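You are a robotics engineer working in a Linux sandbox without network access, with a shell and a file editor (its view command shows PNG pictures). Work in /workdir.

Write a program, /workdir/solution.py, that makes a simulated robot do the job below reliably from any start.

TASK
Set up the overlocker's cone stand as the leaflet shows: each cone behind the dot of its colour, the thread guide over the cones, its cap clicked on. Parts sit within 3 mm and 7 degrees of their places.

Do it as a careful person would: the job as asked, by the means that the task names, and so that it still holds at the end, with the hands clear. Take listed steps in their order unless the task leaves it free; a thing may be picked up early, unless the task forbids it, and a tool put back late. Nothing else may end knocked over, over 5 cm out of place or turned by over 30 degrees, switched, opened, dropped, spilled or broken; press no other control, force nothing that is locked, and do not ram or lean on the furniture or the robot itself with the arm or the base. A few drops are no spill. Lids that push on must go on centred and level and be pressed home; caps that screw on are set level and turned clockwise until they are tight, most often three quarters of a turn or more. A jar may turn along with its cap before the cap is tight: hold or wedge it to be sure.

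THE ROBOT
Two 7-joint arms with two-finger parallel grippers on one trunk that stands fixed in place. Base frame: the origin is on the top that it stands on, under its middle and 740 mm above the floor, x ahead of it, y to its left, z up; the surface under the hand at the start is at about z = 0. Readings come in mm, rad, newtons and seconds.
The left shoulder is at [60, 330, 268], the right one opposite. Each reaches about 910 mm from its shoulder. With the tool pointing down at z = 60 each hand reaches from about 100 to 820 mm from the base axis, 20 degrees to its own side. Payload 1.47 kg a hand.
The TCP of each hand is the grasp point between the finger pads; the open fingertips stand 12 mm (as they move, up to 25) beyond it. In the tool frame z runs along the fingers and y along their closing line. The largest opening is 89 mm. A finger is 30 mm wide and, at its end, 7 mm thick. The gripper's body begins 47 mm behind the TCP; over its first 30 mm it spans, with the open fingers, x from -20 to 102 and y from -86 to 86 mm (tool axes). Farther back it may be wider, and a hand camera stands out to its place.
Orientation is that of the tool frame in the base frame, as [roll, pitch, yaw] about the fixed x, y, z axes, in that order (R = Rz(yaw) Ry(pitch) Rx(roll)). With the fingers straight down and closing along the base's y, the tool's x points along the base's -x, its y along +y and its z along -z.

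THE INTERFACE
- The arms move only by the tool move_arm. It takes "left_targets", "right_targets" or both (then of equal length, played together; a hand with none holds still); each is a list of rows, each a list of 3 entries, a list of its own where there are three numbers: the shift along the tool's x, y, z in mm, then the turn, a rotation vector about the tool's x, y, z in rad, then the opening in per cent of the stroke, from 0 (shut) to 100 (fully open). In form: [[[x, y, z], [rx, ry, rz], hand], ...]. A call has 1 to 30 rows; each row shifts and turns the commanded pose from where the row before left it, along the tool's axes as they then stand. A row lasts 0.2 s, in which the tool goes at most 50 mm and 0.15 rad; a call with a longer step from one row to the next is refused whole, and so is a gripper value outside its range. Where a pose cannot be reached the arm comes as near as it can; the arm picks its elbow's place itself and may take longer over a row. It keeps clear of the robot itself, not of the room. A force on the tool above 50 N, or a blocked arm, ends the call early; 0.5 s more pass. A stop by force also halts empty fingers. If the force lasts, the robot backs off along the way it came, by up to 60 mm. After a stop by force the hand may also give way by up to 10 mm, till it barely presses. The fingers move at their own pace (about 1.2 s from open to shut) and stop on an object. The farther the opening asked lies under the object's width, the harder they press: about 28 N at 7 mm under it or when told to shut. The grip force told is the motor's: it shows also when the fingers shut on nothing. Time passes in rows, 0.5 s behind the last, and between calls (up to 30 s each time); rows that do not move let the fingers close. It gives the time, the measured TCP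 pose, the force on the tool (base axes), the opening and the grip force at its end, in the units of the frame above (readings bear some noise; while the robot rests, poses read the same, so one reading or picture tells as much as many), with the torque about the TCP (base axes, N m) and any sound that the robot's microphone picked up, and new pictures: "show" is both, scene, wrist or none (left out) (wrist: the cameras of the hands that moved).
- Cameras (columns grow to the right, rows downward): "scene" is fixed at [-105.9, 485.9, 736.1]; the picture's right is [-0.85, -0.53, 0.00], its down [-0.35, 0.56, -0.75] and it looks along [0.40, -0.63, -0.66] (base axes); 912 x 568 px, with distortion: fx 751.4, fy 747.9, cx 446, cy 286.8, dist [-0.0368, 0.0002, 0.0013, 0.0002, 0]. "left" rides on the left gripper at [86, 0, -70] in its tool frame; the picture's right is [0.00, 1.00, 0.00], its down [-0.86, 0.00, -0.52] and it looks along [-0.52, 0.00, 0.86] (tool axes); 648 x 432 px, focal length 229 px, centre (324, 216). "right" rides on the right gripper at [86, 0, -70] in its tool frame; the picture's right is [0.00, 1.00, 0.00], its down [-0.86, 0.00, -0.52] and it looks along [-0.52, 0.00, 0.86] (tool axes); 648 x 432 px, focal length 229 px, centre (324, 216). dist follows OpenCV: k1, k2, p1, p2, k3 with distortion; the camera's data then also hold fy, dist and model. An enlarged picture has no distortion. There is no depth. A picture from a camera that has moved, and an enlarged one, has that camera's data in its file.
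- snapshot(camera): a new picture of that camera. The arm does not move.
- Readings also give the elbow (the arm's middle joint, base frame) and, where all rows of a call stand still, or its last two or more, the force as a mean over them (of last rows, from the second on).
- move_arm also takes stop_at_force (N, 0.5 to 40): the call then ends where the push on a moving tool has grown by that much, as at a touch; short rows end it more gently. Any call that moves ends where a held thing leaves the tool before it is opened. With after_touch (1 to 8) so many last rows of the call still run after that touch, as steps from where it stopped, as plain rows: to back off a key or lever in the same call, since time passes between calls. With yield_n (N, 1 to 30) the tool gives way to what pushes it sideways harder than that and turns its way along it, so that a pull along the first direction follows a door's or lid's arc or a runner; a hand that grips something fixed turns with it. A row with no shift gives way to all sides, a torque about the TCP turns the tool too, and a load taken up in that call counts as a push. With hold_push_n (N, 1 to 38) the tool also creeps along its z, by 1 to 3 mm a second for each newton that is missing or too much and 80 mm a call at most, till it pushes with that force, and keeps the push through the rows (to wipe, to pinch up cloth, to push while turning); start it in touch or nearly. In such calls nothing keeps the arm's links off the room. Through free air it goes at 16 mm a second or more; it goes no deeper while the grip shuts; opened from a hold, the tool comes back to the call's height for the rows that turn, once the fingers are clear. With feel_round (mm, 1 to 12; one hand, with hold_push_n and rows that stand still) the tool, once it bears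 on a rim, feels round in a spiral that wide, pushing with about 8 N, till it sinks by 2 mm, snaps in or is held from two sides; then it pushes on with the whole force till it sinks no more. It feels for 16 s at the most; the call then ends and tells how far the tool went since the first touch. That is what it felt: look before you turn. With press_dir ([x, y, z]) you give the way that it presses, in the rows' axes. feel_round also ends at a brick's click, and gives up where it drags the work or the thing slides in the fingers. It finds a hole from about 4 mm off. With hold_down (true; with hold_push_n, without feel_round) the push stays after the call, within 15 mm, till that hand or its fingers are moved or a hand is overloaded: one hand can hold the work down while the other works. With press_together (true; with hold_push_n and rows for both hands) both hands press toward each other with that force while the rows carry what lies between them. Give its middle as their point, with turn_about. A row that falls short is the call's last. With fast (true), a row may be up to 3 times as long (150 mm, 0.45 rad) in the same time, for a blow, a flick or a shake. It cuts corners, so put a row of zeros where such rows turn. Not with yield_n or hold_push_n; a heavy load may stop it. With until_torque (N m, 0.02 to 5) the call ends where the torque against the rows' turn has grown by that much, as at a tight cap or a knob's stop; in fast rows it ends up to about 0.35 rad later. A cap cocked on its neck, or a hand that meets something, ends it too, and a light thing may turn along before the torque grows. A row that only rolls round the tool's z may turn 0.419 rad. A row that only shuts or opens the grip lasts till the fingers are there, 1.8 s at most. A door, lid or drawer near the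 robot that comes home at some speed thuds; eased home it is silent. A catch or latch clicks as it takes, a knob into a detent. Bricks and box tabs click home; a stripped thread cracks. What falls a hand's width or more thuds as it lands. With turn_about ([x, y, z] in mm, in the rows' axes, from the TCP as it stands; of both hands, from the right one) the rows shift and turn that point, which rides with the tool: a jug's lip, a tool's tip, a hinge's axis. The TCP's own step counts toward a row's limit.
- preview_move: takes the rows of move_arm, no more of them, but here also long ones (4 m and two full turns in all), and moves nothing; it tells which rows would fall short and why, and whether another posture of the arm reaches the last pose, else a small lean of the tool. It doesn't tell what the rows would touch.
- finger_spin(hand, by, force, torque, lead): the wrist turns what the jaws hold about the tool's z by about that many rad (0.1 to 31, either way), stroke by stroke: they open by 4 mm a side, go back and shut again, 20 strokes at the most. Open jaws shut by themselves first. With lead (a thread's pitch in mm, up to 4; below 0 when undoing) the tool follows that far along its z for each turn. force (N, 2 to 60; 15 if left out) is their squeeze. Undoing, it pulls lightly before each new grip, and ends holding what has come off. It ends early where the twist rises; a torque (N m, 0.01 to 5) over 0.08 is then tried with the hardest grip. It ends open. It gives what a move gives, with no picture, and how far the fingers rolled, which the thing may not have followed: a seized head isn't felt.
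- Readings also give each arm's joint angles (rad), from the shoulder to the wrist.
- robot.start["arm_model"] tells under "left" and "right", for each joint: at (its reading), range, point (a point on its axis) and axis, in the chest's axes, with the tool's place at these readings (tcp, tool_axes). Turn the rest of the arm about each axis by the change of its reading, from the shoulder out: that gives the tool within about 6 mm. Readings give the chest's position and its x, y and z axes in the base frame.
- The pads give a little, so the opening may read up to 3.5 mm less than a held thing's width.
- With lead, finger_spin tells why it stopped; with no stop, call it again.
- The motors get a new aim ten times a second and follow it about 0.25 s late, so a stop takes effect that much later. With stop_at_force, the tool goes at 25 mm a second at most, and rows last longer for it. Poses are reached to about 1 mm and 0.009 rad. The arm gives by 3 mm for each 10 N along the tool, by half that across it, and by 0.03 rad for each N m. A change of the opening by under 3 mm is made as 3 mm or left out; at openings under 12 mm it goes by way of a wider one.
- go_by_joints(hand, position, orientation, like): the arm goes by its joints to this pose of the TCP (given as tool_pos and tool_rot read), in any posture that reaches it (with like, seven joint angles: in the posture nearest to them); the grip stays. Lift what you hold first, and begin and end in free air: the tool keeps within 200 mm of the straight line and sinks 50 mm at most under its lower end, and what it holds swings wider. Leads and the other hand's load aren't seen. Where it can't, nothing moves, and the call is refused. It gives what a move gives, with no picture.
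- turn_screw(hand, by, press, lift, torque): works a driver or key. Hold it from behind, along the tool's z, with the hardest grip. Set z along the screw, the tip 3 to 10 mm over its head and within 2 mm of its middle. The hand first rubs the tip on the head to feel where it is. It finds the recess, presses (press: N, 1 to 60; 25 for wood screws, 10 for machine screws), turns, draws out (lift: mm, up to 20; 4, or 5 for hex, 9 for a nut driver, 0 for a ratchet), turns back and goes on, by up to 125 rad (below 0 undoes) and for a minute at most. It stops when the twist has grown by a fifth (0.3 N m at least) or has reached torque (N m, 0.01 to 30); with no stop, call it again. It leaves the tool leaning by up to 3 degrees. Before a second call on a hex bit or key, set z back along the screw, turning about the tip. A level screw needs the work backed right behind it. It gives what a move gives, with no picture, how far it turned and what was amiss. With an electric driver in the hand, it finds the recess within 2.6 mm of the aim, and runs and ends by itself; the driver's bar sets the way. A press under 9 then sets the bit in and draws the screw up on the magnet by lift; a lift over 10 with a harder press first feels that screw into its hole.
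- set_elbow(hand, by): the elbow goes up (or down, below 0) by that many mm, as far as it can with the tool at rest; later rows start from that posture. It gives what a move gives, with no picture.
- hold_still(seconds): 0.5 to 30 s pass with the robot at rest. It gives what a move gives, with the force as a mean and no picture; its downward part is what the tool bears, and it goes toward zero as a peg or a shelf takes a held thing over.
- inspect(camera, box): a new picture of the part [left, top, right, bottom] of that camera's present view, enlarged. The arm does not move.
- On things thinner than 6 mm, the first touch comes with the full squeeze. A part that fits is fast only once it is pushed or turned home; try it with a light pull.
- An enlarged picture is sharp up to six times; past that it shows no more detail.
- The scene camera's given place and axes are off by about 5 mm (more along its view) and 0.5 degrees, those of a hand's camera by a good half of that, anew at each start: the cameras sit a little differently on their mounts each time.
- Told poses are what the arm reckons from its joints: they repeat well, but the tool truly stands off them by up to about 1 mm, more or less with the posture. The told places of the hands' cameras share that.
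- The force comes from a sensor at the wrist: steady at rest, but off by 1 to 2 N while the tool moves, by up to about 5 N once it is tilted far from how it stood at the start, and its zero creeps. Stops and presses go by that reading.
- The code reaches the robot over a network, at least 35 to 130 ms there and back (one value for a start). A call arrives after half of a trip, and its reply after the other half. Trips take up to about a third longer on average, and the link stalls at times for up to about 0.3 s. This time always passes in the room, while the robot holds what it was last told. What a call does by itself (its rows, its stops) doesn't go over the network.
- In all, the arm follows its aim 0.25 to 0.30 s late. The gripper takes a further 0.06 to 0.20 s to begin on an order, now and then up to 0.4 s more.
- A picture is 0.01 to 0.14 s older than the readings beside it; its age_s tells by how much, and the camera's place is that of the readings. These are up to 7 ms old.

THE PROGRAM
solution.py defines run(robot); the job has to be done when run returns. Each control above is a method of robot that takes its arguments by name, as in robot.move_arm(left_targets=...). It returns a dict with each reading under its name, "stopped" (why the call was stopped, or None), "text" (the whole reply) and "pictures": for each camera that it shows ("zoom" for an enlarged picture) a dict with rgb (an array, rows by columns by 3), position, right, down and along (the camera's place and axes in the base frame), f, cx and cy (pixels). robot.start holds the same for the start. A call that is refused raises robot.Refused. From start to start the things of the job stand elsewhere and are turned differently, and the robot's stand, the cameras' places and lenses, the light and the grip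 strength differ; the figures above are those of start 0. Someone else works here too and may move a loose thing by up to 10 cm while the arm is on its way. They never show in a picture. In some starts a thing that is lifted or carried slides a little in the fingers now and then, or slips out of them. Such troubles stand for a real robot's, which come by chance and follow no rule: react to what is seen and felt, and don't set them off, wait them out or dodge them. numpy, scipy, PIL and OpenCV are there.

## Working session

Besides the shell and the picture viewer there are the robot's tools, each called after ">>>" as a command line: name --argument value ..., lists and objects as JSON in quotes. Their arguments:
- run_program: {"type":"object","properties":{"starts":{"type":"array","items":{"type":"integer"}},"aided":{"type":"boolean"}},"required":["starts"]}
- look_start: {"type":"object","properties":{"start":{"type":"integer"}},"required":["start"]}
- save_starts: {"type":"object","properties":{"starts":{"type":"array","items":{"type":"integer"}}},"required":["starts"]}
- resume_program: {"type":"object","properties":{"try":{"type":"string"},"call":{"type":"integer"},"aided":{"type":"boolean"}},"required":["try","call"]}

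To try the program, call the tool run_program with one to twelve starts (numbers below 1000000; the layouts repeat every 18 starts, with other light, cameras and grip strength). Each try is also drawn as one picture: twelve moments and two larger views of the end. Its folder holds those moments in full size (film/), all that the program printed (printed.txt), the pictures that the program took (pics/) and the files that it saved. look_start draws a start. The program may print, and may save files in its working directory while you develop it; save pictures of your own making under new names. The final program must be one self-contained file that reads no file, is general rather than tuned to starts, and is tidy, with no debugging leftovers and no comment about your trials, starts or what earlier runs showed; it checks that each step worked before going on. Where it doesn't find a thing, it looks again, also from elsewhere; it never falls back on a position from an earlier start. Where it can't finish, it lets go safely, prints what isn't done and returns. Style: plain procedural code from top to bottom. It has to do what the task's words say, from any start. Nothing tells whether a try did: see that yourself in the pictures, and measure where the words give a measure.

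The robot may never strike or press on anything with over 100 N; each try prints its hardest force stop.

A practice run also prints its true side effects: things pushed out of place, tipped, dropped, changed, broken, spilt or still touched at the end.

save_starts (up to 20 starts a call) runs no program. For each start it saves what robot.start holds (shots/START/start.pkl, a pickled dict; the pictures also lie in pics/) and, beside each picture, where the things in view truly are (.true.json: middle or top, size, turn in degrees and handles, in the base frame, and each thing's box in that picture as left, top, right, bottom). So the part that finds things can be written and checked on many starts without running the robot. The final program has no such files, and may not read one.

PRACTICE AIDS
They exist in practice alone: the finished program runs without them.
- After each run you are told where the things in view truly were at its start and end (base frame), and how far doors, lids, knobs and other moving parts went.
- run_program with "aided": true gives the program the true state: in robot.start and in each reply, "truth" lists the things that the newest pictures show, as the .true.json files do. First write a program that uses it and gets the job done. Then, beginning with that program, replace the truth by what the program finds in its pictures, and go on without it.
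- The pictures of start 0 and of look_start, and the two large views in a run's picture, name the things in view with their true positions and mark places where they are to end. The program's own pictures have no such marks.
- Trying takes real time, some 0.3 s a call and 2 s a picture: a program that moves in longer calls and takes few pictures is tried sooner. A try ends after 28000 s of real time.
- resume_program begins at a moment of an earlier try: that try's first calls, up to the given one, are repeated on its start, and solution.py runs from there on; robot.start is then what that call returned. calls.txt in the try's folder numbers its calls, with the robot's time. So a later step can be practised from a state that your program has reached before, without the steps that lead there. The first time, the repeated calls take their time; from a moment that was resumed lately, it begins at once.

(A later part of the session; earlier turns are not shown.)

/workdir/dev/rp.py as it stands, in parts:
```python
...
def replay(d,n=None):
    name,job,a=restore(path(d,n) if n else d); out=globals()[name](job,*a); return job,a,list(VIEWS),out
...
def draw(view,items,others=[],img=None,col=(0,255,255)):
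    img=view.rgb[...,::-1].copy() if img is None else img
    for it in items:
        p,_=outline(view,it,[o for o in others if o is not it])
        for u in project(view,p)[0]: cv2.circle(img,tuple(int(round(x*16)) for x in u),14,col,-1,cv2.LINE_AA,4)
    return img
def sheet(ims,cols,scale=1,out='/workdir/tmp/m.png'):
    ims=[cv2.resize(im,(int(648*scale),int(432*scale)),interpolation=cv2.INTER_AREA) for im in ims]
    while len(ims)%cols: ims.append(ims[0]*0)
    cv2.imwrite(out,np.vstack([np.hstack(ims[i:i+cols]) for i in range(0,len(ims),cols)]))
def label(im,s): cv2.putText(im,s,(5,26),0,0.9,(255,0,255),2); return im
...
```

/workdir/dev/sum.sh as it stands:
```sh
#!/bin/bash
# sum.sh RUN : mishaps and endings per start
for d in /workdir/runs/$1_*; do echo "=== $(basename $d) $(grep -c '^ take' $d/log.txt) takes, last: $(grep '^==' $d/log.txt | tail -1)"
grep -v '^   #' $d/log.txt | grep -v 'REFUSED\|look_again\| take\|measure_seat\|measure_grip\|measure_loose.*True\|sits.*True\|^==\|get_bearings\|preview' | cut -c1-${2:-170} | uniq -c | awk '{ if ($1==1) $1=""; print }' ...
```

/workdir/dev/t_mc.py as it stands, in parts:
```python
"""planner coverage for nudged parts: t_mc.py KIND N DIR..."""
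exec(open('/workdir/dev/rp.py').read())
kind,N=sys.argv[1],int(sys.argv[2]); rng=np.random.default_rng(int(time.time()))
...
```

```bash
cd /workdir; dev/sum.sh 035 200 12; grep -h 'sits.*cap' runs/035*/log.txt | cut -c1-120; grep -c snap runs/035*/log.txt
```

```text
=== 035_start166 27 takes, last: == cap 0 real 1327 cpu 131
 pin 3: it slipped out of the fingers
 v014 look_around [3s] +pin(267,-119,35) L1.57 s0.93 +pin(528,-221,4) L1.57 s0.31
      3 pin 3: the hand has no room there
 v019 measure_loose [0s] pin(274,-156,63) s0.28 d [13.7 -2.7 0.1] r [-0.3 2.3 0.1] False
 pin 3: it is not where it was seen
 v020 look_around [3s] +pin(532,-310,4) L1.57 s0.36
 holder 2: the fingers did not close on it as they should
 v065 look_around [1s] -holder(329,-437,28) s0.66 +holder(264,-453,28) s0.48
 holder 1: it slipped out of the fingers
 v073 look_around [1s] +holder(363,-495,28) s0.58
 cone 3: it slipped out of the fingers
 v099 look_around [12s] +cone/g(323,145,60) s0.41
=== 035_start167 23 takes, last: == cap 0 real 1160 cpu 83
 felt 3: the fingers did not close on it as they should
 v029 look_around [0s]
 The cone stand is set up.
=== 035_start168 22 takes, last: == cap 0 real 1110 cpu 89
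 felt 1: the fingers did not close on it as they should
 v039 look_around [4s] -felt(110,-203,5) s0.71 +felt(85,-112,5) s0.58
 cap 1: it does not go into its seat
 The cone stand is set up.
=== 035_start169 24 takes, last: == cap 0 real 1085 cpu 82
 holder 4: the fingers did not close on it as they should
 v047 look_around [1s] -holder(321,-571,28) s0.71 +holder(386,-560,28) s0.66
 The cone stand is set up.
=== 035_start170 20 takes, last: == cap 0 real 998 cpu 79
 The cone stand is set up.
=== 035_start171 22 takes, last: == cap 0 real 1058 cpu 94
 v119 survey [19s] +cap(404,-579,19) s0.59
 The cone stand is set up.
=== 035_start176 23 takes, last: == cap 0 real 1209 cpu 98
 The cone stand is set up.
=== 035_start183 22 takes, last: == cap 0 real 1052 cpu 118
 cap 1: it does not go into its seat
 The cone stand is set up.
  v142 sits [0s] cap(299,-200,267) s0.79 d [-0.8  0.5  0. ] r [-0.   0.6  0. ] True
  v123 sits [0s] cap(299,-200,267) s0.80 d [-0.4 -0.5  0.2] r [-0.3  0.9 -0. ] True
  v128 sits [0s] cap(299,1,267) s0.74 d [1.  1.5 0.2] r [ 1.1  0.1 -0. ] True
  v131 sits [0s] cap(300,-199,267) s0.65 d [1.  1.4 0.1] r [ 0.1  0.4 -0. ] True
  v116 sits [0s] cap(299,-200,267) s0.78 d [-1.1 -0.   0.2] r [-0.9  1.6  0. ] True
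  v125 sits [0s] cap(300,-199,267) s0.61 d [-0.1  0.8  0.2] r [1.3 0.5 0. ] True
  v127 sits [0s] cap(299,-100,268) s0.77 d [-0.5  0.1  0.2] r [-0.5  1.   0. ] True
  v129 sits [0s] cap(300,-198,268) s0.65 d [0.5 1.1 0. ] r [-1.  -0.1  0. ] True
runs/035_start166/log.txt:1
runs/035_start167/log.txt:1
runs/035_start168/log.txt:1
runs/035_start169/log.txt:1
runs/035_start170/log.txt:1
runs/035_start171/log.txt:1
runs/035_start176/log.txt:1
runs/035_start183/log.txt:1
```

```bash
cd /workdir; for s in 168 183; do sed -n '/== cap 0/,$p' runs/035_start$s/log.txt | cut -c1-175 | sed 's/stopped in row/row/' | tail -42; echo; done
```

```text
   #644 915s r m [ 423.  -428.4  253.6] F [0.  1.1 0.2] w 41.6 0.0    
  v120 measure_loose [1s] cap(423,-428,19) s0.71 d [ 0.1 -0.1  0. ] r [-0.1 -0.2  0. ] True
   #646 918s r m [ 422.2 -427.5  103.1] F [-0.1  0.8  0.3] w 41.6 0.0    
  v121 measure_loose [1s] cap(423,-428,19) s0.64 d [-0.  -0.2 -0. ] r [ 0.2  0.  -0. ] True
   #648 921s r m [ 422.6 -427.7   65.8] F [-0.5  1.2  0.5] w 41.6 0.1    
   #649 923s r m [ 423.  -427.9   39.1] F [0.  0.3 0.4] w 41.6 0.2 [6]   
   #650 924s r m [ 422.8 -427.8   39. ] F [0.2 0.5 0.5] w 23.7 21.9    
   #652 928s r m [ 422.6 -427.8   67.2] F [0.1 0.9 0.3] w 23.7 21.8 [12]   
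   #654 930s r m [ 422.2 -427.7  354. ] F [0.3 0.7 0.8] w 23.7 21.7    
   #655 932s r J [298.8   0.7 353.4] F [0.1 0.6 0.7] w 23.7 21.6  [ 1.  -0.2 -0.   1.9 -0.   1.4  1.7]  
   #656 933s r m [298.1  -0.5 333.9] F [0.2 0.5 0.1] w 23.7 21.8    
  v122 measure_grip [0s] d [ 0.2  0.  -1.9] r [-0.   1.9 -0. ] s0.79
  v123 measure_seat [0s] d [-3.8  3.2 -0. ] r [-0.5  0.4  0. ] s['0.44']
   #659 935s r m [294.8   3.1 307.3] F [0.  0.9 0.9] w 23.7 21.9    
   #660 938s r m [296.    3.3 297.7] F [-0.1  0.8  1.6] w 23.7 22.2 [5]  row 10 (right hand): touch; the 
   #661 955s r m [297.    3.2 297.1] F [0.1 0.6 8.7] w 23.7 21.6 [9, 4]   {'the right tool went since the first touch': [1.1, -0.3, -0.4]}
   #662 956s r m [296.5   2.1 317.5] F [ 0.6  0.7 -0.3] w 23.7 21.7    
   #663 957s r m [294.8   2.7 335.2] F [0.6 0.8 0.2] w 23.7 22.0    
  v124 measure_grip [0s] d [0.3 0.  0.6] r [-0.1 -1.2 -0. ] s0.79
  v125 measure_seat [0s] d [-0.6 -0.4 -0. ] r [ 0.7 -1.2  0. ] s['0.45']
   #666 958s r m [294.7   2.  307.3] F [0.2 0.7 0.6] w 23.7 22.0    
   #667 961s r m [295.    2.9 297.6] F [0.3 0.7 1.1] w 23.7 21.7 [5]  row 10 (right hand): touch; the 
   #668 978s r m [295.6   2.1 297.1] F [0.1 0.6 8.1] w 23.7 21.8 [9, 4]   {'the right tool went since the first touch': [0.3, -0.6, -0.2]}
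   #669 979s r m [295.9   1.2 316.9] F [0.3 0.3 0. ] w 23.7 22.0    
cap 1: it does not go into its seat
   #671 980s r m [295.8   1.1 354.8] F [-0.3  0.7  0.4] w 23.7 21.8    
   #672 982s r J [294.9   1.6 354.2] F [0.3 0.8 0. ] w 23.7 22.0  [ 0.9 -0.3  0.   1.9 -0.   1.4  2.2]  
   #673 983s r m [292.5   1.4 335.1] F [0.1 0.7 0.4] w 23.7 22.2    
  v126 measure_grip [0s] d [ 0.1  0.1 -0.1] r [ 0.  -1.3 -0. ] s0.75
  v127 measure_seat [0s] d [ 2.6 -2.7 -0. ] r [ 0.1 -1.8 -0.1] s['0.46']
   #676 984s r m [295.6  -0.9 306.5] F [-0.3  0.6  0.2] w 23.7 21.6    
   #677 988s r m [296.5  -0.1 288.5] F [0.4 0.8 3.5] w 23.7 21.7 [5]   
   #678 989s r m [296.9  -0.6 288.6] F [0.1 0.7 1.9] w 23.7 21.9 [5]  row 3 (right hand): touch; the  
   #679 991s r m [298.4   1.2 286.9] F [-0.5  0.8 16.8] w 23.9 21.9 [16]   {'heard': 'snap'}
   #680 993s r m [298.3   1.  287.2] F [0.1 0.6 0.3] w 42.0 0.0    
   #681 994s r m [297.9  -0.3 331.7] F [0.3 0.7 0.3] w 42.0 0.0    
  v128 sits [0s] cap(299,1,267) s0.74 d [1.  1.5 0.2] r [ 1.1  0.1 -0. ] True
   #684 995s r m [298.    0.3 357.8] F [0.5 1.1 0.5] w 42.0 0.0    
   #685 996s r m [298.    0.4 357.7] F [0.7 1.  0.5] w 42.0 0.0    
   #686 998s r J [ 481.7 -406.2  343.5] F [0.3 1.3 0.1] w 42.0 0.2  [-0.2 -0.2 -0.   1.9 -0.   1.4  1.9]  
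   #687 1001s r J [ 181.3 -763.7  330.2] F [-0.1  0.7  0.3] w 42.0 0.1  [-1.3 -0.1 -0.   1.9 -0.   1.4  1.6]  
The cone stand is set up.

   #630 875s r m [ 398.1 -559.9  253.6] F [-0.4 -0.2  0.2] w 42.0 0.1    
  v121 measure_loose [1s] cap(398,-560,19) s0.66 d [ 0.7 -0.7  0. ] r [-0.1 -0.1 -0. ] True
   #632 878s r m [ 398.4 -560.   103.6] F [ 0.1 -0.3  0.4] w 42.0 0.1    
  v122 measure_loose [1s] cap(398,-559,19) s0.62 d [-1.  -0.3  0.1] r [ 0.4 -0.5 -0. ] True
   #634 881s r m [ 397.6 -558.3   65. ] F [-0.7  0.1  0.3] w 42.0 0.0    
   #635 882s r m [ 397.8 -559.    38.4] F [ 0.  -0.4  0.4] w 42.0 0.1 [6]   
   #636 884s r m [ 397.9 -559.1   38.4] F [-0.1 -0.1  0.3] w 24.1 21.7    
   #638 888s r m [ 397.4 -558.5   66.1] F [-0.2 -0.2 -0.5] w 24.1 21.7 [12]   
   #640 890s r m [ 397.3 -558.   352.8] F [-0.6  0.2 -0.5] w 24.1 21.7    
   #641 892s r J [ 299.6 -199.9  353.5] F [-0.3 -0.1 -0.1] w 24.1 21.8  [ 0.5 -0.7  0.   2.3 -0.   1.5 -2.1]  
   #642 893s r m [ 299.  -200.4  333.6] F [-0.7 -0.4  0.1] w 24.1 22.4    
  v123 measure_grip [0s] d [ 1.6 -0.3 -1.9] r [-0.1  0.4 -0. ] s0.74
  v124 measure_seat [0s] d [-1.9  1.5 -0. ] r [ 0.5 -0.1 -0. ] s['0.54']
   #645 894s r m [ 295.7 -198.6  307.6] F [-0.2  0.1  0.1] w 24.1 21.7    
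   #646 897s r m [ 296.7 -198.5  297.8] F [-0.6 -0.1  1. ] w 24.1 22.4 [5]  row 11 (right hand): touch; the 
   #647 914s r m [ 297.5 -198.3  297.2] F [-0.4  0.1  6.8] w 24.1 21.5 [9, 4]   {'the right tool went since the first touch': [0.7, -0.5, -0.2]}
   #648 915s r m [ 296.5 -199.2  318.3] F [-0.3 -0.3 -0.4] w 24.1 21.4    
   #649 916s r m [ 295.4 -198.5  335.6] F [-0.6 -0.1 -0.1] w 24.1 21.5    
  v125 measure_grip [0s] d [-0.1 -0.1 -0.5] r [-0.1  0.4  0. ] s0.74
  v126 measure_seat [0s] d [-0.3 -0.2 -0. ] r [-0.   0.1  0. ] s['0.54']
   #652 918s r m [ 296.4 -198.7  308.1] F [-0.6  0.  -0.2] w 24.1 21.7    
   #653 920s r m [ 297.2 -198.4  297.6] F [-0.6 -0.3  0.7] w 24.1 21.8 [5]  row 11 (right hand): touch; the 
   #654 937s r m [ 298.8 -198.3  297.2] F [-0.6 -0.2  8.2] w 24.1 22.4 [9, 4]   {'the right tool went since the first touch': [1.2, -0.8, -0.1]}
   #655 938s r m [ 297.2 -198.3  317.8] F [-0.8 -0.2 -0.1] w 24.1 21.9    
cap 1: it does not go into its seat
   #657 939s r m [ 297.3 -198.5  356.5] F [-0.6  0.1 -0.2] w 24.1 22.1    
   #658 941s r J [ 296.4 -197.8  356.3] F [-0.4 -0.5  0.3] w 24.1 21.8  [ 0.5 -0.7 -0.   2.3 -0.   1.5 -1.4]  
   #659 942s r m [ 295.7 -198.4  335.9] F [-0.5 -0.4 -0.2] w 24.1 21.8    
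  v127 measure_grip [0s] d [-0.1  0.   0.9] r [ 0.   0.4 -0. ] s0.69
  v128 measure_seat [0s] d [ 1.2 -0.4 -0. ] r [ 0.2 -1.8 -0.1] s['0.70']
   #662 943s r m [ 296.4 -198.7  306.6] F [-0.6 -0.4 -0.3] w 24.1 21.8    
   #663 946s r m [ 297.9 -198.2  288.6] F [-0.6 -0.2  2.5] w 24.1 22.4 [5]   
   #664 948s r m [ 298.2 -197.8  288.6] F [-0.1 -0.6  1.6] w 24.1 21.8 [5]  row 3 (right hand): touch; the  
   #665 950s r m [ 299.4 -197.6  286.7] F [-0.9 -0.6 15.4] w 24.1 21.9 [16]   {'heard': 'snap'}
   #666 952s r m [ 299.1 -197.7  287. ] F [-0.2 -0.1  0.1] w 42.0 0.1    
   #667 953s r m [ 298.1 -197.5  333.9] F [-0.3  0.3 -0.4] w 42.0 0.1    
  v129 sits [0s] cap(300,-198,268) s0.65 d [0.5 1.1 0. ] r [-1.  -0.1  0. ] True
   #670 954s r m [ 297.9 -197.5  357.4] F [-0.6 -0.4 -0.1] w 42.0 0.0    
   #671 955s r m [ 298.  -197.5  357.4] F [-0.7 -0.6 -0.1] w 42.0 0.1    
   #672 958s r J [ 393.3 -468.3  343.6] F [-0.8 -0.3  0.1] w 42.0 0.1  [-0.4 -0.4 -0.   2.1 -0.   1.4 -1.5]  
   #673 960s r J [ 181.5 -763.4  329.9] F [-0.3 -0.4 -0.1] w 42.0 0.1  [-1.3 -0.1 -0.   1.9 -0.   1.4 -1.6]  
The cone stand is set up.
```

```bash
cd /workdir; sed -n '/== pin 2/,/== pin 3/p' runs/035_start166/log.txt | cut -c1-175 | sed 's/stopped in row/row/' | grep -v ' J ' | head -70; grep v001 runs/035_start171/log.txt | cut -c1-800
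```

```text
== pin 2 real 408 cpu 84
 take pin(232,68,59) s0.41 left cost 13 flip False put toollean 0.00 pitch -0.00 
  v012 look_again [1s] -cone/r(321,44,60) s0.54 +cone/r(321,45,60) s0.45
   #115 190s l m [232.3  68.2 182.6] F [-0.5  0.2  0.5] w 29.6 0.0    
  v013 measure_loose [0s] pin(231,69,59) s0.73 d [ 0.4 -0.9  0. ] r [ 0.5 -0.4  0.2] True
   #117 191s l m [231.7  69.2 144.9] F [-0.7  0.2  0.2] w 29.6 0.2    
   #118 194s l m [231.4  68.9  88.6] F [-0.6  0.1  0.1] w 29.6 0.1 [6]   
   #119 196s l m [231.3  69.   88.4] F [-0.6  0.1  0.2] w 8.0 25.7    
   #121 199s l m [231.7  69.3 117.4] F [-0.3  0.  -0.1] w 8.0 25.9 [12]   
   #123 201s l m [231.6  69.1 308.8] F [-0.5 -0.1  0. ] w 8.0 26.5    
pin 3: it slipped out of the fingers
   #125 204s l m [257.6 -83.4 327.2] F [-0.7  0.1  0.5] w 14.8 0.0    
   #126 206s l m [257.6 -83.4 327.1] F [-0.6  0.   0.5] w 88.8 0.1    
  v014 look_around [3s] +pin(267,-119,35) L1.57 s0.93 +pin(528,-221,4) L1.57 s0.31
 take pin(267,-119,35) L1.57 s0.93 left cost 38 flip False put toollean 0.77 pitch -0.80 
  v015 look_again [0s] +pin(259,-153,63) s0.35
   #142 221s l m [ 266.1 -111.1  148.4] F [-1.2  0.2 -0.4] w 30.0 0.1    
  v016 measure_loose [0s] pin(266,-122,35) L1.57 s0.89 d [ 0.  -0.6 -2.9] r [-4.5  0.  -0. ] True
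   #144 223s l m [258.3 -80.5  96.4] F [-1.2 -0.2 -0.2] w 30.0 0.0    
   #145 227s l m [ 263.7 -113.6   59.6] F [-1.2 -0.2 -0.3] w 30.0 0.1 [4]   
   #146 229s l m [ 263.7 -113.7   59.7] F [-1.3 -0.3  0. ] w 8.0 25.9    
   #148 232s l m [ 263.8 -113.8   87.6] F [-1.  -0.2 -0.8] w 8.0 26.3 [12]   
   #150 234s l m [ 263.5 -112.8  291.1] F [-0.8 -0.1 -1.2] w 8.0 25.9    
pin 3: the hand has no room there
pin 3: the hand has no room there
pin 3: the hand has no room there
   #152 238s l m [ 264.4 -114.6  110.3] F [-1.  -0.1 -0.7] w 8.0 26.0    
  v017 measure_grip [0s] d [ 3.4  0.  -2.1] r [ 3.2  2.7 -2.2] s0.74
   #154 238s l m [ 264.3 -115.6   99.5] F [-0.9 -0.5 -0.8] w 8.0 25.6    
   #155 242s l m [ 264.6 -114.7   61.3] F [-0.7 -0.5 -0.7] w 8.0 25.8 [3]   
   #156 243s l m [ 264.3 -115.7   61.5] F [-1.  -0.5 -0.5] w 30.0 0.0    
   #158 245s l m [ 264.  -115.1  253.1] F [-0.9 -0.3 -0.5] w 30.0 0.1    
 take pin(259,-153,63) s0.35 left cost 24 flip False put toollean 0.00 pitch -0.00 
  v018 look_again [0s] 
   #162 249s l m [ 259.3 -153.7  187.6] F [-0.5 -0.2  0. ] w 30.0 0.1    
  v019 measure_loose [0s] pin(274,-156,63) s0.28 d [13.7 -2.7  0.1] r [-0.3  2.3  0.1] False
pin 3: it is not where it was seen
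   #164 250s l m [ 259.3 -153.7  187.9] F [-0.4 -0.3  0. ] w 30.0 0.1    
   #166 251s l m [ 258.7 -153.2  252.9] F [-0.4 -0.4 -0.2] w 30.0 0.1    
   #167 253s l m [ 258.7 -153.5  253.2] F [-0.4 -0.4 -0.1] w 88.4 0.1    
  v020 look_around [3s] +pin(532,-310,4) L1.57 s0.36
 take pin(266,-122,35) L1.57 s0.45 left cost 46 flip False put toollean 0.52 pitch 1.05 
  v021 look_again [0s] 
   #183 269s l m [ 264.3 -117.8  138.6] F [-1.  -0.5 -0.3] w 30.0 0.0    
  v022 measure_loose [0s] pin(264,-118,35) L1.57 s0.90 d [-0.  -1.2  3.9] r [-5.2 -0.  -0. ] True
   #185 270s l m [257.7 -94.7  95.4] F [-0.8 -0.1 -0.1] w 30.0 0.0    
   #186 274s l m [ 262.2 -113.4   60.2] F [-0.7 -0.5  0.5] w 30.0 0.1 [4]  row 14 (left hand): touch; the  
   #187 276s l m [ 262.1 -113.3   60.2] F [-1.1 -0.5  0.4] w 8.0 25.7    
   #189 279s l m [ 261.7 -112.4   87.6] F [-0.8 -0.4 -0.6] w 8.0 26.1 [12]   
   #191 281s l m [ 261.9 -112.2  288.9] F [-1.1 -0.7 -0.4] w 8.0 25.6    
   #193 290s l m [ 281.7 -157.4  116.5] F [-1.5  1.  -3.1] w 8.0 25.8    
  v023 measure_grip [0s] d [ 3.8 -0.  -2.8] r [-0.2 -0.5 -0.3] s0.71
  v024 measure_seat [0s] d [-0.9 -0.5 -0. ] r [ 0.  -0.  -0.2] s['0.80']
   #196 292s l m [ 281.5 -157.4  116. ] F [-1.6  0.9 -3.2] w 8.0 26.0    
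   #197 292s l m [ 282.2 -158.5   98.2] F [-1.3  1.  -3. ] w 8.0 25.6    
   #198 296s l m [ 281.9 -158.1   78.4] F [-1.6  0.7 -3.2] w 8.0 26.3 [5]   
   #199 298s l m [ 281.8 -158.4   72. ] F [-1.6  1.1 -2.1] w 8.0 25.8 [5]  row 7 (left hand): touch; the c 
   #200 299s l m [ 281.8 -158.4   72. ] F [-1.6  0.9 -2.5] w 30.0 0.1    
   #201 300s l m [ 281.7 -158.1  177.8] F [-1.5  0.9 -3. ] w 30.0 0.0    
  v025 sits [0s] pin(255,-162,63) s0.73 d [-0.  -0.1  0. ] r [-0.7 -0.3 -0. ] True
   #204 302s l m [ 281.8 -157.6  252.4] F [-1.3  0.9 -3.4] w 30.0 0.1    
== pin 3 real 520 cpu 95
  v001 get_bearings [68s] +cone/r(323,44,60) s0.67 +cone/b(422,143,60) s0.49 +cone/g(323,144,60) s0.57 +cone/y(423,44,60) s0.54 +holder(332,-416,28) s0.66 +holder(406,-509,28) s0.62 +holder(403,-376,28) s0.61 +holder(465,-592,28) s0.60 +guide(387,-199,26) s0.59 +felt(85,-599,5) s0.55 +felt(126,-499,5) s0.53 +felt(197,-402,15) s0.48 +felt(319,-635,14) s0.35 +thick mast(406,-35,76) s0.42 +thin mast(356,-354,52) s0.40 +pin(233,68,58) s0.57 +pin(233,16,58) s0.56 +pin(233,119,58) s0.53 +pin(233,172,59) s0.50 +cap(563,-792,15) L0.52 s0.55 BUILT mat(332,-201,4) s0.28 plate(250,-200,20) s0.40 rack(233,95,19) s0.55 tall block(407,-35,24) s0.54 low block(356,-354,21) s0.52 rests(438,-200,14) s0.00 ('red', 'blue', 'green', 'yellow') {'left': array([0.9, 0.4, 4.9]), 'right': array([2.2, 5.9, 2.6])}
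```

```bash
cd /workdir; export OMP_NUM_THREADS=1 OPENBLAS_NUM_THREADS=1; cat > tmp/t_cap.py <<'E'
exec(open('/workdir/dev/rp.py').read())
ims=[]
for d,n in (('035_start168',123),('035_start168',127),('035_start183',124),('035_start183',128)):
    job,a,V,out=replay(d,n); ims.append(label(draw(V[0],[job.fitted['thin mast',0],job.fitted['guide',0]],job.built),d[-3:]+':%d'%n))
sheet(ims,2,1)
E
python3 tmp/t_cap.py; for f in runs/03[2-5]*/log.txt; do sed -n '/== cap 0/,$p' $f | grep 'measure_seat\|sits' | awk -v f=${f:5:12} '{printf "%s ", $0} END{if(NR)print f}' | sed 's/ *v[0-9]* measure_seat \[.s\]//g; s/ r \[[^]]*\]//g; s/v[0-9]* sits \[.s\]//; s/  */ /g' | cut -c1-170; done
```

```text
 d [-2.3 0.8 -0. ] s['0.41'] cap(299,-200,268) s0.75 d [ 0.7 -1.6 -0. ] True 033_start153
 d [-0.6 -0. -0. ] s['0.77'] cap(300,-147,268) s0.67 d [0.4 2.3 0. ] True 034_start159
 d [-0.2 -0.5 -0. ] s['0.70'] cap(299,-50,268) s0.80 d [-0.8 -0.1 0.2] True 034_start160
 d [-0.3 -0.2 0. ] s['0.67'] cap(300,-200,267) s0.79 d [-0.4 -0.1 0.2] True 034_start161
 d [-0. -0.7 -0. ] s['0.73'] cap(249,-200,267) s0.78 d [-1. -0.8 0.2] True 034_start162
 d [-0.9 0.3 -0. ] s['0.63'] d [ 0.1 -0.8 -0. ] s['0.63'] cap(250,-200,267) s0.67 d [ 0.9 -0.5 0.1] True 034_start163
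 d [-0.2 -0.5 -0. ] s['0.69'] cap(299,-49,267) s0.77 d [-1. 0.8 0.1] True 034_start164
 d [-0.1 -0.4 0. ] s['0.58'] cap(299,-200,267) s0.79 d [-0.8 0.5 0. ] True 035_start166
 d [-0.2 -0.2 -0. ] s['0.74'] cap(299,-200,267) s0.80 d [-0.4 -0.5 0.2] True 035_start167
 d [-3.8 3.2 -0. ] s['0.44'] d [-0.6 -0.4 -0. ] s['0.45'] d [ 2.6 -2.7 -0. ] s['0.46'] cap(299,1,267) s0.74 d [1. 1.5 0.2] True 035_start168
 d [-1.5 -0.1 -0. ] s['0.66'] d [-2. -0.2 -0. ] s['0.61'] cap(300,-199,267) s0.65 d [1. 1.4 0.1] True 035_start169
 d [-0.3 -0.5 -0. ] s['0.71'] cap(299,-200,267) s0.78 d [-1.1 -0. 0.2] True 035_start170
 d [-1.5 0.7 -0. ] s['0.74'] cap(300,-199,267) s0.61 d [-0.1 0.8 0.2] True 035_start171
 d [ 0. -0.5 -0. ] s['0.68'] cap(299,-100,268) s0.77 d [-0.5 0.1 0.2] True 035_start176
 d [-1.9 1.5 -0. ] s['0.54'] d [-0.3 -0.2 -0. ] s['0.54'] d [ 1.2 -0.4 -0. ] s['0.70'] cap(300,-198,268) s0.65 d [0.5 1.1 0. ] True 035_start183
```

View /workdir/tmp/m.png

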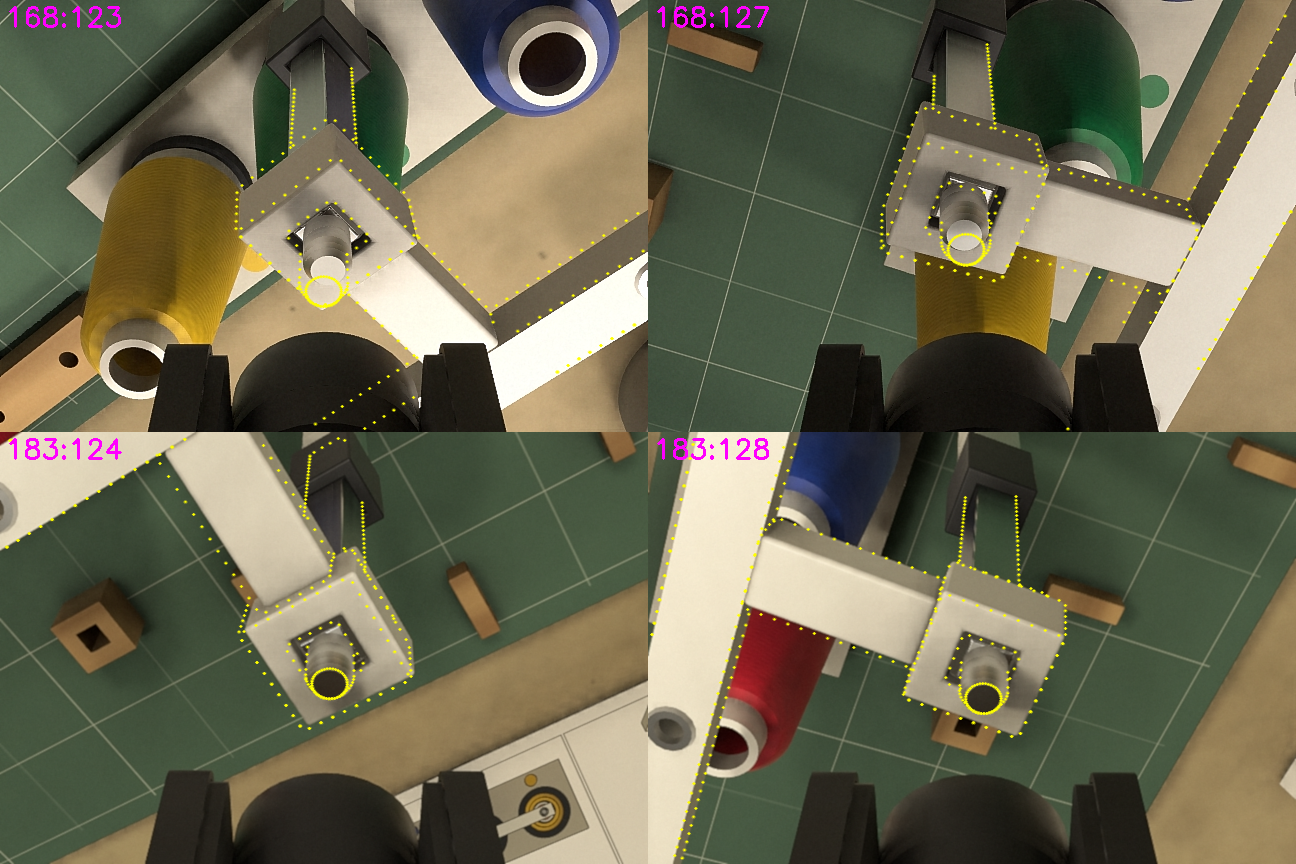

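```bash
cd /workdir; for f in runs/02[6-9]*/log.txt runs/03*/log.txt; do awk -v f=${f:5:12} '/^==/{k=$2" "$3} /\[9, 4\]/{s=$0; sub(/.*\[9, 4\]/,"",s); gsub(/the (right|left) tool went since the first touch/,"",s); t=$2+0; print f,k,t-p"s",s} /^   #/{p=$2+0}' $f; done | cut -c1-130
```

```text
027_start74/ thin mast 17s    {'': [0.7, 0.0, -1.2]}
027_start74/ thin mast 18s    {'': [0.1, 0.4, -0.7]}
027_start76/ thick mast 17s    {'': [0.5, 0.6, -1.0]}
027_start76/ thick mast 18s    {'': [0.8, 0.1, -1.7]}
027_start78/ thin mast 17s    {'': [-0.2, 0.3, -1.8]}
027_start79/ thin mast 17s    {'': [1.1, -0.9, -1.0]}
027_start79/ cap 0 18s    {'': [0.6, 0.8, -0.1]}
027_start79/ cap 0 18s    {'': [0.2, 0.5, -0.1]}
027_start79/ cap 0 18s    {'': [1.0, -1.3, -0.3]}
027_start79/ cap 0 17s    {'': [1.3, -0.3, -0.2]}
027_start79/ cap 0 17s    {'': [0.8, 1.5, -0.2]}
027_start79/ cap 0 17s    {'': [0.9, -0.9, -0.1]}
027_start80/ thick mast 12s   stopped in row 6 (right hand): it sank and bears again, or is held from two sides; the com {'': [1.7
027_start83/ thin mast 17s    {'': [0.9, -0.2, -1.2]}
029_start100 pin 1 18s    {'': [-0.5, -0.1, -0.8]}
029_start91/ pin 0 19s    {'': [-2.7, -2.2, -1.1]}
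029_start91/ pin 2 18s    {'': [-1.9, -1.1, -0.9]}
029_start93/ pin 2 6s   stopped in row 6 (right hand): it sank and bears again, or is held from two sides; the com {'': [-2.3, 0.4
029_start93/ pin 3 5s   stopped in row 6 (right hand): it sank and bears again, or is held from two sides; the com {'': [-1.5, -1.
029_start94/ pin 2 18s    {'': [-0.6, -3.7, -1.9]}
029_start94/ pin 3 9s   stopped in row 6 (right hand): it sank and bears again, or is held from two sides; the com {'': [-3.5, 0.8
029_start96/ pin 0 10s   stopped in row 6 (right hand): it sank and bears again, or is held from two sides; the com {'': [-1.9, 3.
029_start97/ pin 2 5s   stopped in row 6 (left hand): it sank and bears again, or is held from two sides; the comm {'': [-2.7, 1.5
030_start108 pin 0 7s   stopped in row 6 (right hand): it sank and bears again, or is held from two sides; the com {'': [-3.0, -1.
030_start108 thick mast 17s    {'': [-0.4, 0.5, -1.1]}
030_start109 pin 2 19s    {'': [-1.3, 0.7, -1.1]}
030_start109 cap 0 18s    {'': [1.2, 0.1, -0.5]}
030_start109 cap 0 18s    {'': [0.1, -0.2, -0.7]}
030_start109 cap 0 17s    {'': [1.4, -0.4, -0.5]}
030_start109 cap 0 17s    {'': [1.0, -0.4, -0.5]}
030_start109 cap 0 17s    {'': [0.4, 1.3, -0.3]}
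030_start109 cap 0 17s    {'': [0.4, 1.0, -0.4]}
030_start109 cap 0 12s   stopped in row 6 (right hand): it sank and bears again, or is held from two sides; the com {'': [1.3, -3.
030_start109 cap 0 18s    {'': [0.5, 0.9, -0.1]}
030_start109 cap 0 18s    {'': [0.0, -0.6, -0.1]}
030_start109 cap 0 17s    {'': [1.2, -0.7, -0.2]}
030_start109 cap 0 17s    {'': [1.0, 0.0, -0.4]}
030_start109 cap 0 17s    {'': [1.2, -0.3, -0.1]}
030_start109 cap 0 17s    {'': [1.2, -1.0, 0.0]}
030_start109 cap 0 17s    {'': [1.4, -1.0, -1.0]}
030_start109 cap 0 17s    {'': [1.3, 0.9, -1.0]}
030_start109 cap 0 17s    {'': [0.9, -0.5, -0.9]}
030_start109 cap 0 18s    {'': [1.1, -0.4, -0.8]}
030_start109 cap 0 17s    {'': [1.2, -0.3, -0.5]}
030_start109 cap 0 17s    {'': [1.0, -0.9, -0.4]}
030_start109 cap 0 18s    {'': [1.0, 0.7, -0.3]}
030_start109 cap 0 18s    {'': [0.8, 0.9, -0.1]}
030_start109 cap 0 17s    {'': [1.3, 0.4, -0.2]}
030_start109 cap 0 17s    {'': [1.0, 0.7, -0.1]}
030_start109 cap 0 17s    {'': [0.4, 0.5, -0.3]}
030_start109 cap 0 17s    {'': [0.4, 0.9, -0.6]}
030_start109 cap 0 18s    {'': [-1.3, 0.1, -0.8]}
030_start109 cap 0 17s    {'': [1.0, 1.1, -0.5]}
030_start109 cap 0 17s    {'': [0.6, -0.6, -0.4]}
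030_start109 cap 0 17s    {'': [0.8, -0.5, -0.4]}
030_start109 cap 0 17s    {'': [1.1, -0.4, -0.4]}
030_start109 cap 0 18s    {'': [0.3, -0.7, -0.5]}
030_start109 cap 0 17s    {'': [0.9, -0.9, -0.5]}
030_start109 cap 0 17s    {'': [1.6, -0.5, -0.5]}
030_start109 cap 0 17s    {'': [0.5, -0.4, -0.6]}
030_start109 cap 0 17s    {'': [1.2, -0.1, -0.5]}
030_start109 cap 0 17s    {'': [1.4, 0.6, -0.2]}
030_start109 cap 0 17s    {'': [0.7, 0.5, -0.3]}
030_start109 cap 0 17s    {'': [1.7, -0.7, -0.1]}
030_start109 cap 0 18s    {'': [0.5, 0.7, -0.1]}
030_start109 cap 0 18s    {'': [1.6, -0.4, -0.2]}
030_start109 cap 0 17s    {'': [0.7, -0.3, -0.2]}
030_start109 cap 0 17s    {'': [0.5, -0.8, -0.1]}
030_start109 cap 0 17s    {'': [0.5, 0.0, -0.1]}
030_start109 cap 0 17s    {'': [0.9, -0.1, -0.3]}
030_start109 cap 0 17s    {'': [0.7, -0.8, -0.4]}
030_start109 cap 0 17s    {'': [1.2, -0.1, -0.1]}
030_start109 cap 0 17s    {'': [1.0, -0.1, 0.0]}
030_start109 cap 0 18s    {'': [0.9, -0.5, -0.5]}
030_start109 cap 0 18s    {'': [1.2, -0.5, -0.8]}
030_start109 cap 0 18s    {'': [1.0, -0.7, -0.3]}
030_start109 cap 0 17s    {'': [1.1, -0.3, -0.4]}
030_start109 cap 0 17s    {'': [1.1, -0.3, -0.1]}
030_start109 cap 0 18s    {'': [1.1, -0.1, -0.1]}
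030_start109 cap 0 17s    {'': [0.7, -0.5, -0.1]}
030_start109 cap 0 17s    {'': [0.9, -0.4, 0.0]}
030_start109 cap 0 18s    {'': [1.0, 0.2, -0.1]}
030_start109 cap 0 18s    {'': [1.1, -0.4, -0.1]}
030_start109 cap 0 17s    {'': [1.0, 0.1, -1.1]}
030_start109 cap 0 17s    {'': [1.3, -0.2, -0.9]}
030_start109 cap 0 18s    {'': [0.9, -0.4, -0.8]}
030_start109 cap 0 18s    {'': [0.8, 0.0, -0.9]}
030_start109 cap 0 17s    {'': [0.6, -0.8, -0.3]}
030_start109 cap 0 17s    {'': [1.0, -0.5, -0.3]}
030_start109 cap 0 18s    {'': [0.2, 0.5, -0.7]}
030_start109 cap 0 17s    {'': [0.8, -0.6, -0.6]}
030_start111 pin 2 4s   stopped in row 6 (right hand): it sank and bears again, or is held from two sides; the com {'': [-2.2, 0.4
030_start111 pin 3 18s    {'': [-0.7, 0.1, -0.9]}
030_start111 holder 2 15s   stopped in row 6 (right hand): it sank and bears again, or is held from two sides; the com {'': [-1.0,
030_start113 pin 1 17s    {'': [0.0, -0.3, -1.4]}
030_start113 pin 1 9s   stopped in row 6 (right hand): it sank and bears again, or is held from two sides; the com {'': [-1.3, 3.8
030_start113 pin 2 5s   stopped in row 6 (right hand): it sank and bears again, or is held from two sides; the com {'': [-2.3, -1.
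030_start115 cap 0 17s    {'': [0.8, -0.4, -0.2]}
030_start115 cap 0 18s    {'': [0.9, -0.1, -0.2]}
030_start117 pin 1 5s   stopped in row 6 (right hand): it sank and bears again, or is held from two sides; the com {'': [0.4, -1.3
030_start117 cap 0 4s   stopped in row 6 (right hand): it sank and bears again, or is held from two sides; the com {'': [1.6, -1.5
030_start120 pin 1 18s    {'': [0.0, 0.3, -1.3]}
030_start120 pin 2 6s   stopped in row 6 (right hand): it sank and bears again, or is held from two sides; the com {'': [-2.3, 0.7
030_start120 pin 3 19s    {'': [-0.8, 1.7, -1.3]}
030_start125 pin 2 18s    {'': [0.0, -2.4, -1.2]}
031_start127 pin 0 12s   stopped in row 6 (right hand): it sank and bears again, or is held from two sides; the com {'': [-4.0, -4
031_start134 pin 2 5s   stopped in row 6 (right hand): it sank and bears again, or is held from two sides; the com {'': [-2.1, -0.
031_start139 pin 2 5s   stopped in row 6 (left hand): it sank and bears again, or is held from two sides; the comm {'': [-1.6, 1.7
031_start141 pin 1 18s    {'': [4.6, -1.1, -4.0]}
032_start142 pin 1 18s    {'': [-0.5, 1.0, -1.5]}
032_start143 pin 2 18s    {'': [-2.5, 1.4, -1.5]}
032_start145 pin 0 6s   stopped in row 6 (right hand): it sank and bears again, or is held from two sides; the com {'': [-2.5, 0.0
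032_start145 pin 1 5s   stopped in row 6 (right hand): it sank and bears again, or is held from two sides; the com {'': [0.2, -1.7
032_start146 pin 0 18s    {'': [-1.2, -0.4, -1.4]}
032_start148 pin 3 9s   stopped in row 6 (right hand): it sank and bears again, or is held from two sides; the com {'': [-2.6, 0.8
033_start150 pin 0 18s    {'': [2.0, 1.3, -1.3]}
033_start151 pin 2 9s   stopped in row 6 (right hand): it sank and bears again, or is held from two sides; the com {'': [-4.2, 1.0
033_start151 pin 2 18s    {'': [0.6, -0.7, 0.1], 'stops so far': '1, the hardest at 52 N'}
033_start151 pin 2 17s    {'': [0.9, 1.3, 0.0], 'stops so far': '3, the hardest at 53 N'}
033_start151 pin 2 17s    {'': [0.1, 0.7, 0.0], 'stops so far': '4, the hardest at 53 N'}
033_start151 pin 2 18s    {'': [0.7, 1.0, 0.0], 'stops so far': '5, the hardest at 55 N'}
033_start151 pin 2 18s    {'': [-1.1, -1.3, -2.0], 'stops so far': '6, the hardest at 70 N'}
033_start151 pin 2 17s    {'': [0.9, 0.8, -2.3], 'stops so far': '6, the hardest at 70 N'}
033_start151 pin 2 17s    {'': [-0.5, 0.2, -2.3], 'stops so far': '6, the hardest at 70 N'}
033_start151 pin 2 12s   stopped in row 6 (right hand): it sank and bears again, or is held from two sides; the com {'': [-1.6, -4
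033_start151 pin 2 17s    {'': [0.8, -0.3, -2.0], 'stops so far': '6, the hardest at 70 N'}
033_start151 pin 2 17s    {'': [0.0, 0.3, -2.4], 'stops so far': '6, the hardest at 70 N'}
033_start151 pin 2 17s    {'': [-0.3, 0.3, -1.9], 'stops so far': '6, the hardest at 70 N'}
033_start151 pin 2 17s    {'': [-0.1, 0.2, -2.1], 'stops so far': '6, the hardest at 70 N'}
033_start151 pin 2 17s    {'': [0.4, -0.2, -0.9], 'stops so far': '6, the hardest at 70 N'}
033_start151 pin 2 17s    {'': [-1.9, -4.2, -0.7], 'stops so far': '6, the hardest at 70 N'}
033_start151 pin 2 17s    {'': [-0.3, 0.6, -1.4], 'stops so far': '6, the hardest at 70 N'}
033_start151 pin 2 12s   stopped in row 6 (right hand): it sank and bears again, or is held from two sides; the com {'': [1.0, -5.
033_start151 pin 2 6s   stopped in row 6 (right hand): it sank and bears again, or is held from two sides; the com {'': [1.9, -3.9
033_start151 pin 2 17s    {'': [-3.3, 4.0, -6.3], 'stops so far': '6, the hardest at 70 N'}
033_start151 pin 2 17s    {'': [0.4, 0.0, -1.8], 'stops so far': '6, the hardest at 70 N'}
033_start151 pin 2 18s    {'': [-2.8, 0.6, -1.6], 'stops so far': '6, the hardest at 70 N'}
033_start151 pin 2 18s    {'': [-1.0, 0.5, -1.7], 'stops so far': '6, the hardest at 70 N'}
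033_start151 pin 2 11s   stopped in row 6 (right hand): it sank and bears again, or is held from two sides; the com {'': [-1.0, 4.
033_start152 thick mast 17s    {'': [0.0, 0.2, -0.9]}
033_start152 thick mast 11s   stopped in row 6 (right hand): it sank and bears again, or is held from two sides; the com {'': [-3.
033_start152 thick mast 17s   stopped in row 6 (right hand): it sank and bears again, or is held from two sides; the com {'': [7.1
033_start152 thick mast 16s   stopped in row 6 (right hand): it sank and bears again, or is held from two sides; the com {'': [6.1
033_start152 thick mast 17s   stopped in row 6 (right hand): it sank and bears again, or is held from two sides; the com {'': [4.4
033_start152 thick mast 20s   stopped in row 6 (right hand): it sank and bears again, or is held from two sides; the com {'': [3.6
033_start153 pin 3 8s   stopped in row 6 (right hand): it sank and bears again, or is held from two sides; the com {'': [-1.9, -3.
033_start153 thin mast 11s   stopped in row 6 (right hand): it sank and bears again, or is held from two sides; the com {'': [-2.1
033_start155 pin 0 12s   stopped in row 6 (left hand): it sank and bears again, or is held from two sides; the comm {'': [-2.8, 1.
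033_start155 pin 1 19s    {'': [1.1, 3.0, -1.0]}
033_start155 pin 1 17s    {'': [-0.6, -0.1, -2.6]}
033_start155 pin 1 17s    {'': [-0.2, 0.4, -2.0]}
033_start155 pin 1 17s    {'': [0.8, -0.1, -1.0]}
033_start155 pin 1 17s    {'': [0.7, 0.2, -1.0]}
033_start155 pin 1 17s    {'': [-0.3, 0.5, -0.2]}
033_start155 pin 1 9s   stopped in row 6 (left hand): it sank and bears again, or is held from two sides; the comm {'': [3.7, -1.7
033_start155 pin 2 17s    {'': [0.0, 0.5, -3.9]}
033_start155 pin 2 17s    {'': [-0.1, -0.7, -4.1]}
033_start156 pin 3 9s   stopped in row 6 (right hand): it sank and bears again, or is held from two sides; the com {'': [-2.9, 0.5
033_start156 holder 1 11s   stopped in row 6 (right hand): it sank and bears again, or is held from two sides; the com {'': [-0.9,
033_start156 holder 1 17s    {'': [0.7, 1.3, -1.5]}
034_start159 pin 0 5s   stopped in row 6 (right hand): it sank and bears again, or is held from two sides; the com {'': [-0.8, -2.
034_start161 pin 1 17s    {'': [-0.4, 0.2, -3.1]}
034_start161 pin 1 17s    {'': [0.5, -0.7, -3.0]}
034_start161 pin 2 4s   stopped in row 6 (right hand): it sank and bears again, or is held from two sides; the com {'': [-0.4, -1.
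034_start162 guide 0 14s   stopped in row 6 (right hand): it sank and bears again, or is held from two sides; the com {'': [-1.6, 
034_start163 pin 1 18s    {'': [0.9, -0.8, -2.4]}
034_start163 cap 0 18s    {'': [0.4, -0.7, -0.1]}
034_start163 cap 0 18s    {'': [1.0, -0.6, -0.1]}
034_start164 pin 3 18s    {'': [-2.3, -2.5, -0.8]}
034_start165 pin 2 6s   stopped in row 6 (right hand): it sank and bears again, or is held from two sides; the com {'': [-2.2, -0.
035_start167 thin mast 5s   stopped in row 6 (right hand): it sank and bears again, or is held from two sides; the com {'': [-1.3,
035_start168 cap 0 17s    {'': [1.1, -0.3, -0.4]}
035_start168 cap 0 17s    {'': [0.3, -0.6, -0.2]}
035_start169 pin 2 5s   stopped in row 6 (right hand): it sank and bears again, or is held from two sides; the com {'': [0.2, -0.7
035_start169 pin 3 6s   stopped in row 6 (right hand): it sank and bears again, or is held from two sides; the com {'': [-2.4, -0.
035_start169 cap 0 18s    {'': [1.0, -1.0, -0.1]}
035_start171 pin 3 9s   stopped in row 6 (right hand): it sank and bears again, or is held from two sides; the com {'': [-3.3, 1.1
035_start176 pin 0 5s   stopped in row 6 (left hand): it sank and bears again, or is held from two sides; the comm {'': [-1.6, 0.7
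035_start176 pin 1 5s   stopped in row 6 (right hand): it sank and bears again, or is held from two sides; the com {'': [-2.5, -1.
035_start176 pin 3 18s    {'': [-0.1, 0.9, -1.3]}
035_start183 pin 0 19s    {'': [0.2, 0.5, -1.4]}
035_start183 pin 1 5s   stopped in row 6 (right hand): it sank and bears again, or is held from two sides; the com {'': [0.5, -0.1
035_start183 pin 3 5s   stopped in row 6 (right hand): it sank and bears again, or is held from two sides; the com {'': [-2.5, 0.4
035_start183 cap 0 17s    {'': [0.7, -0.5, -0.2]}
035_start183 cap 0 17s    {'': [1.2, -0.8, -0.1]}
```

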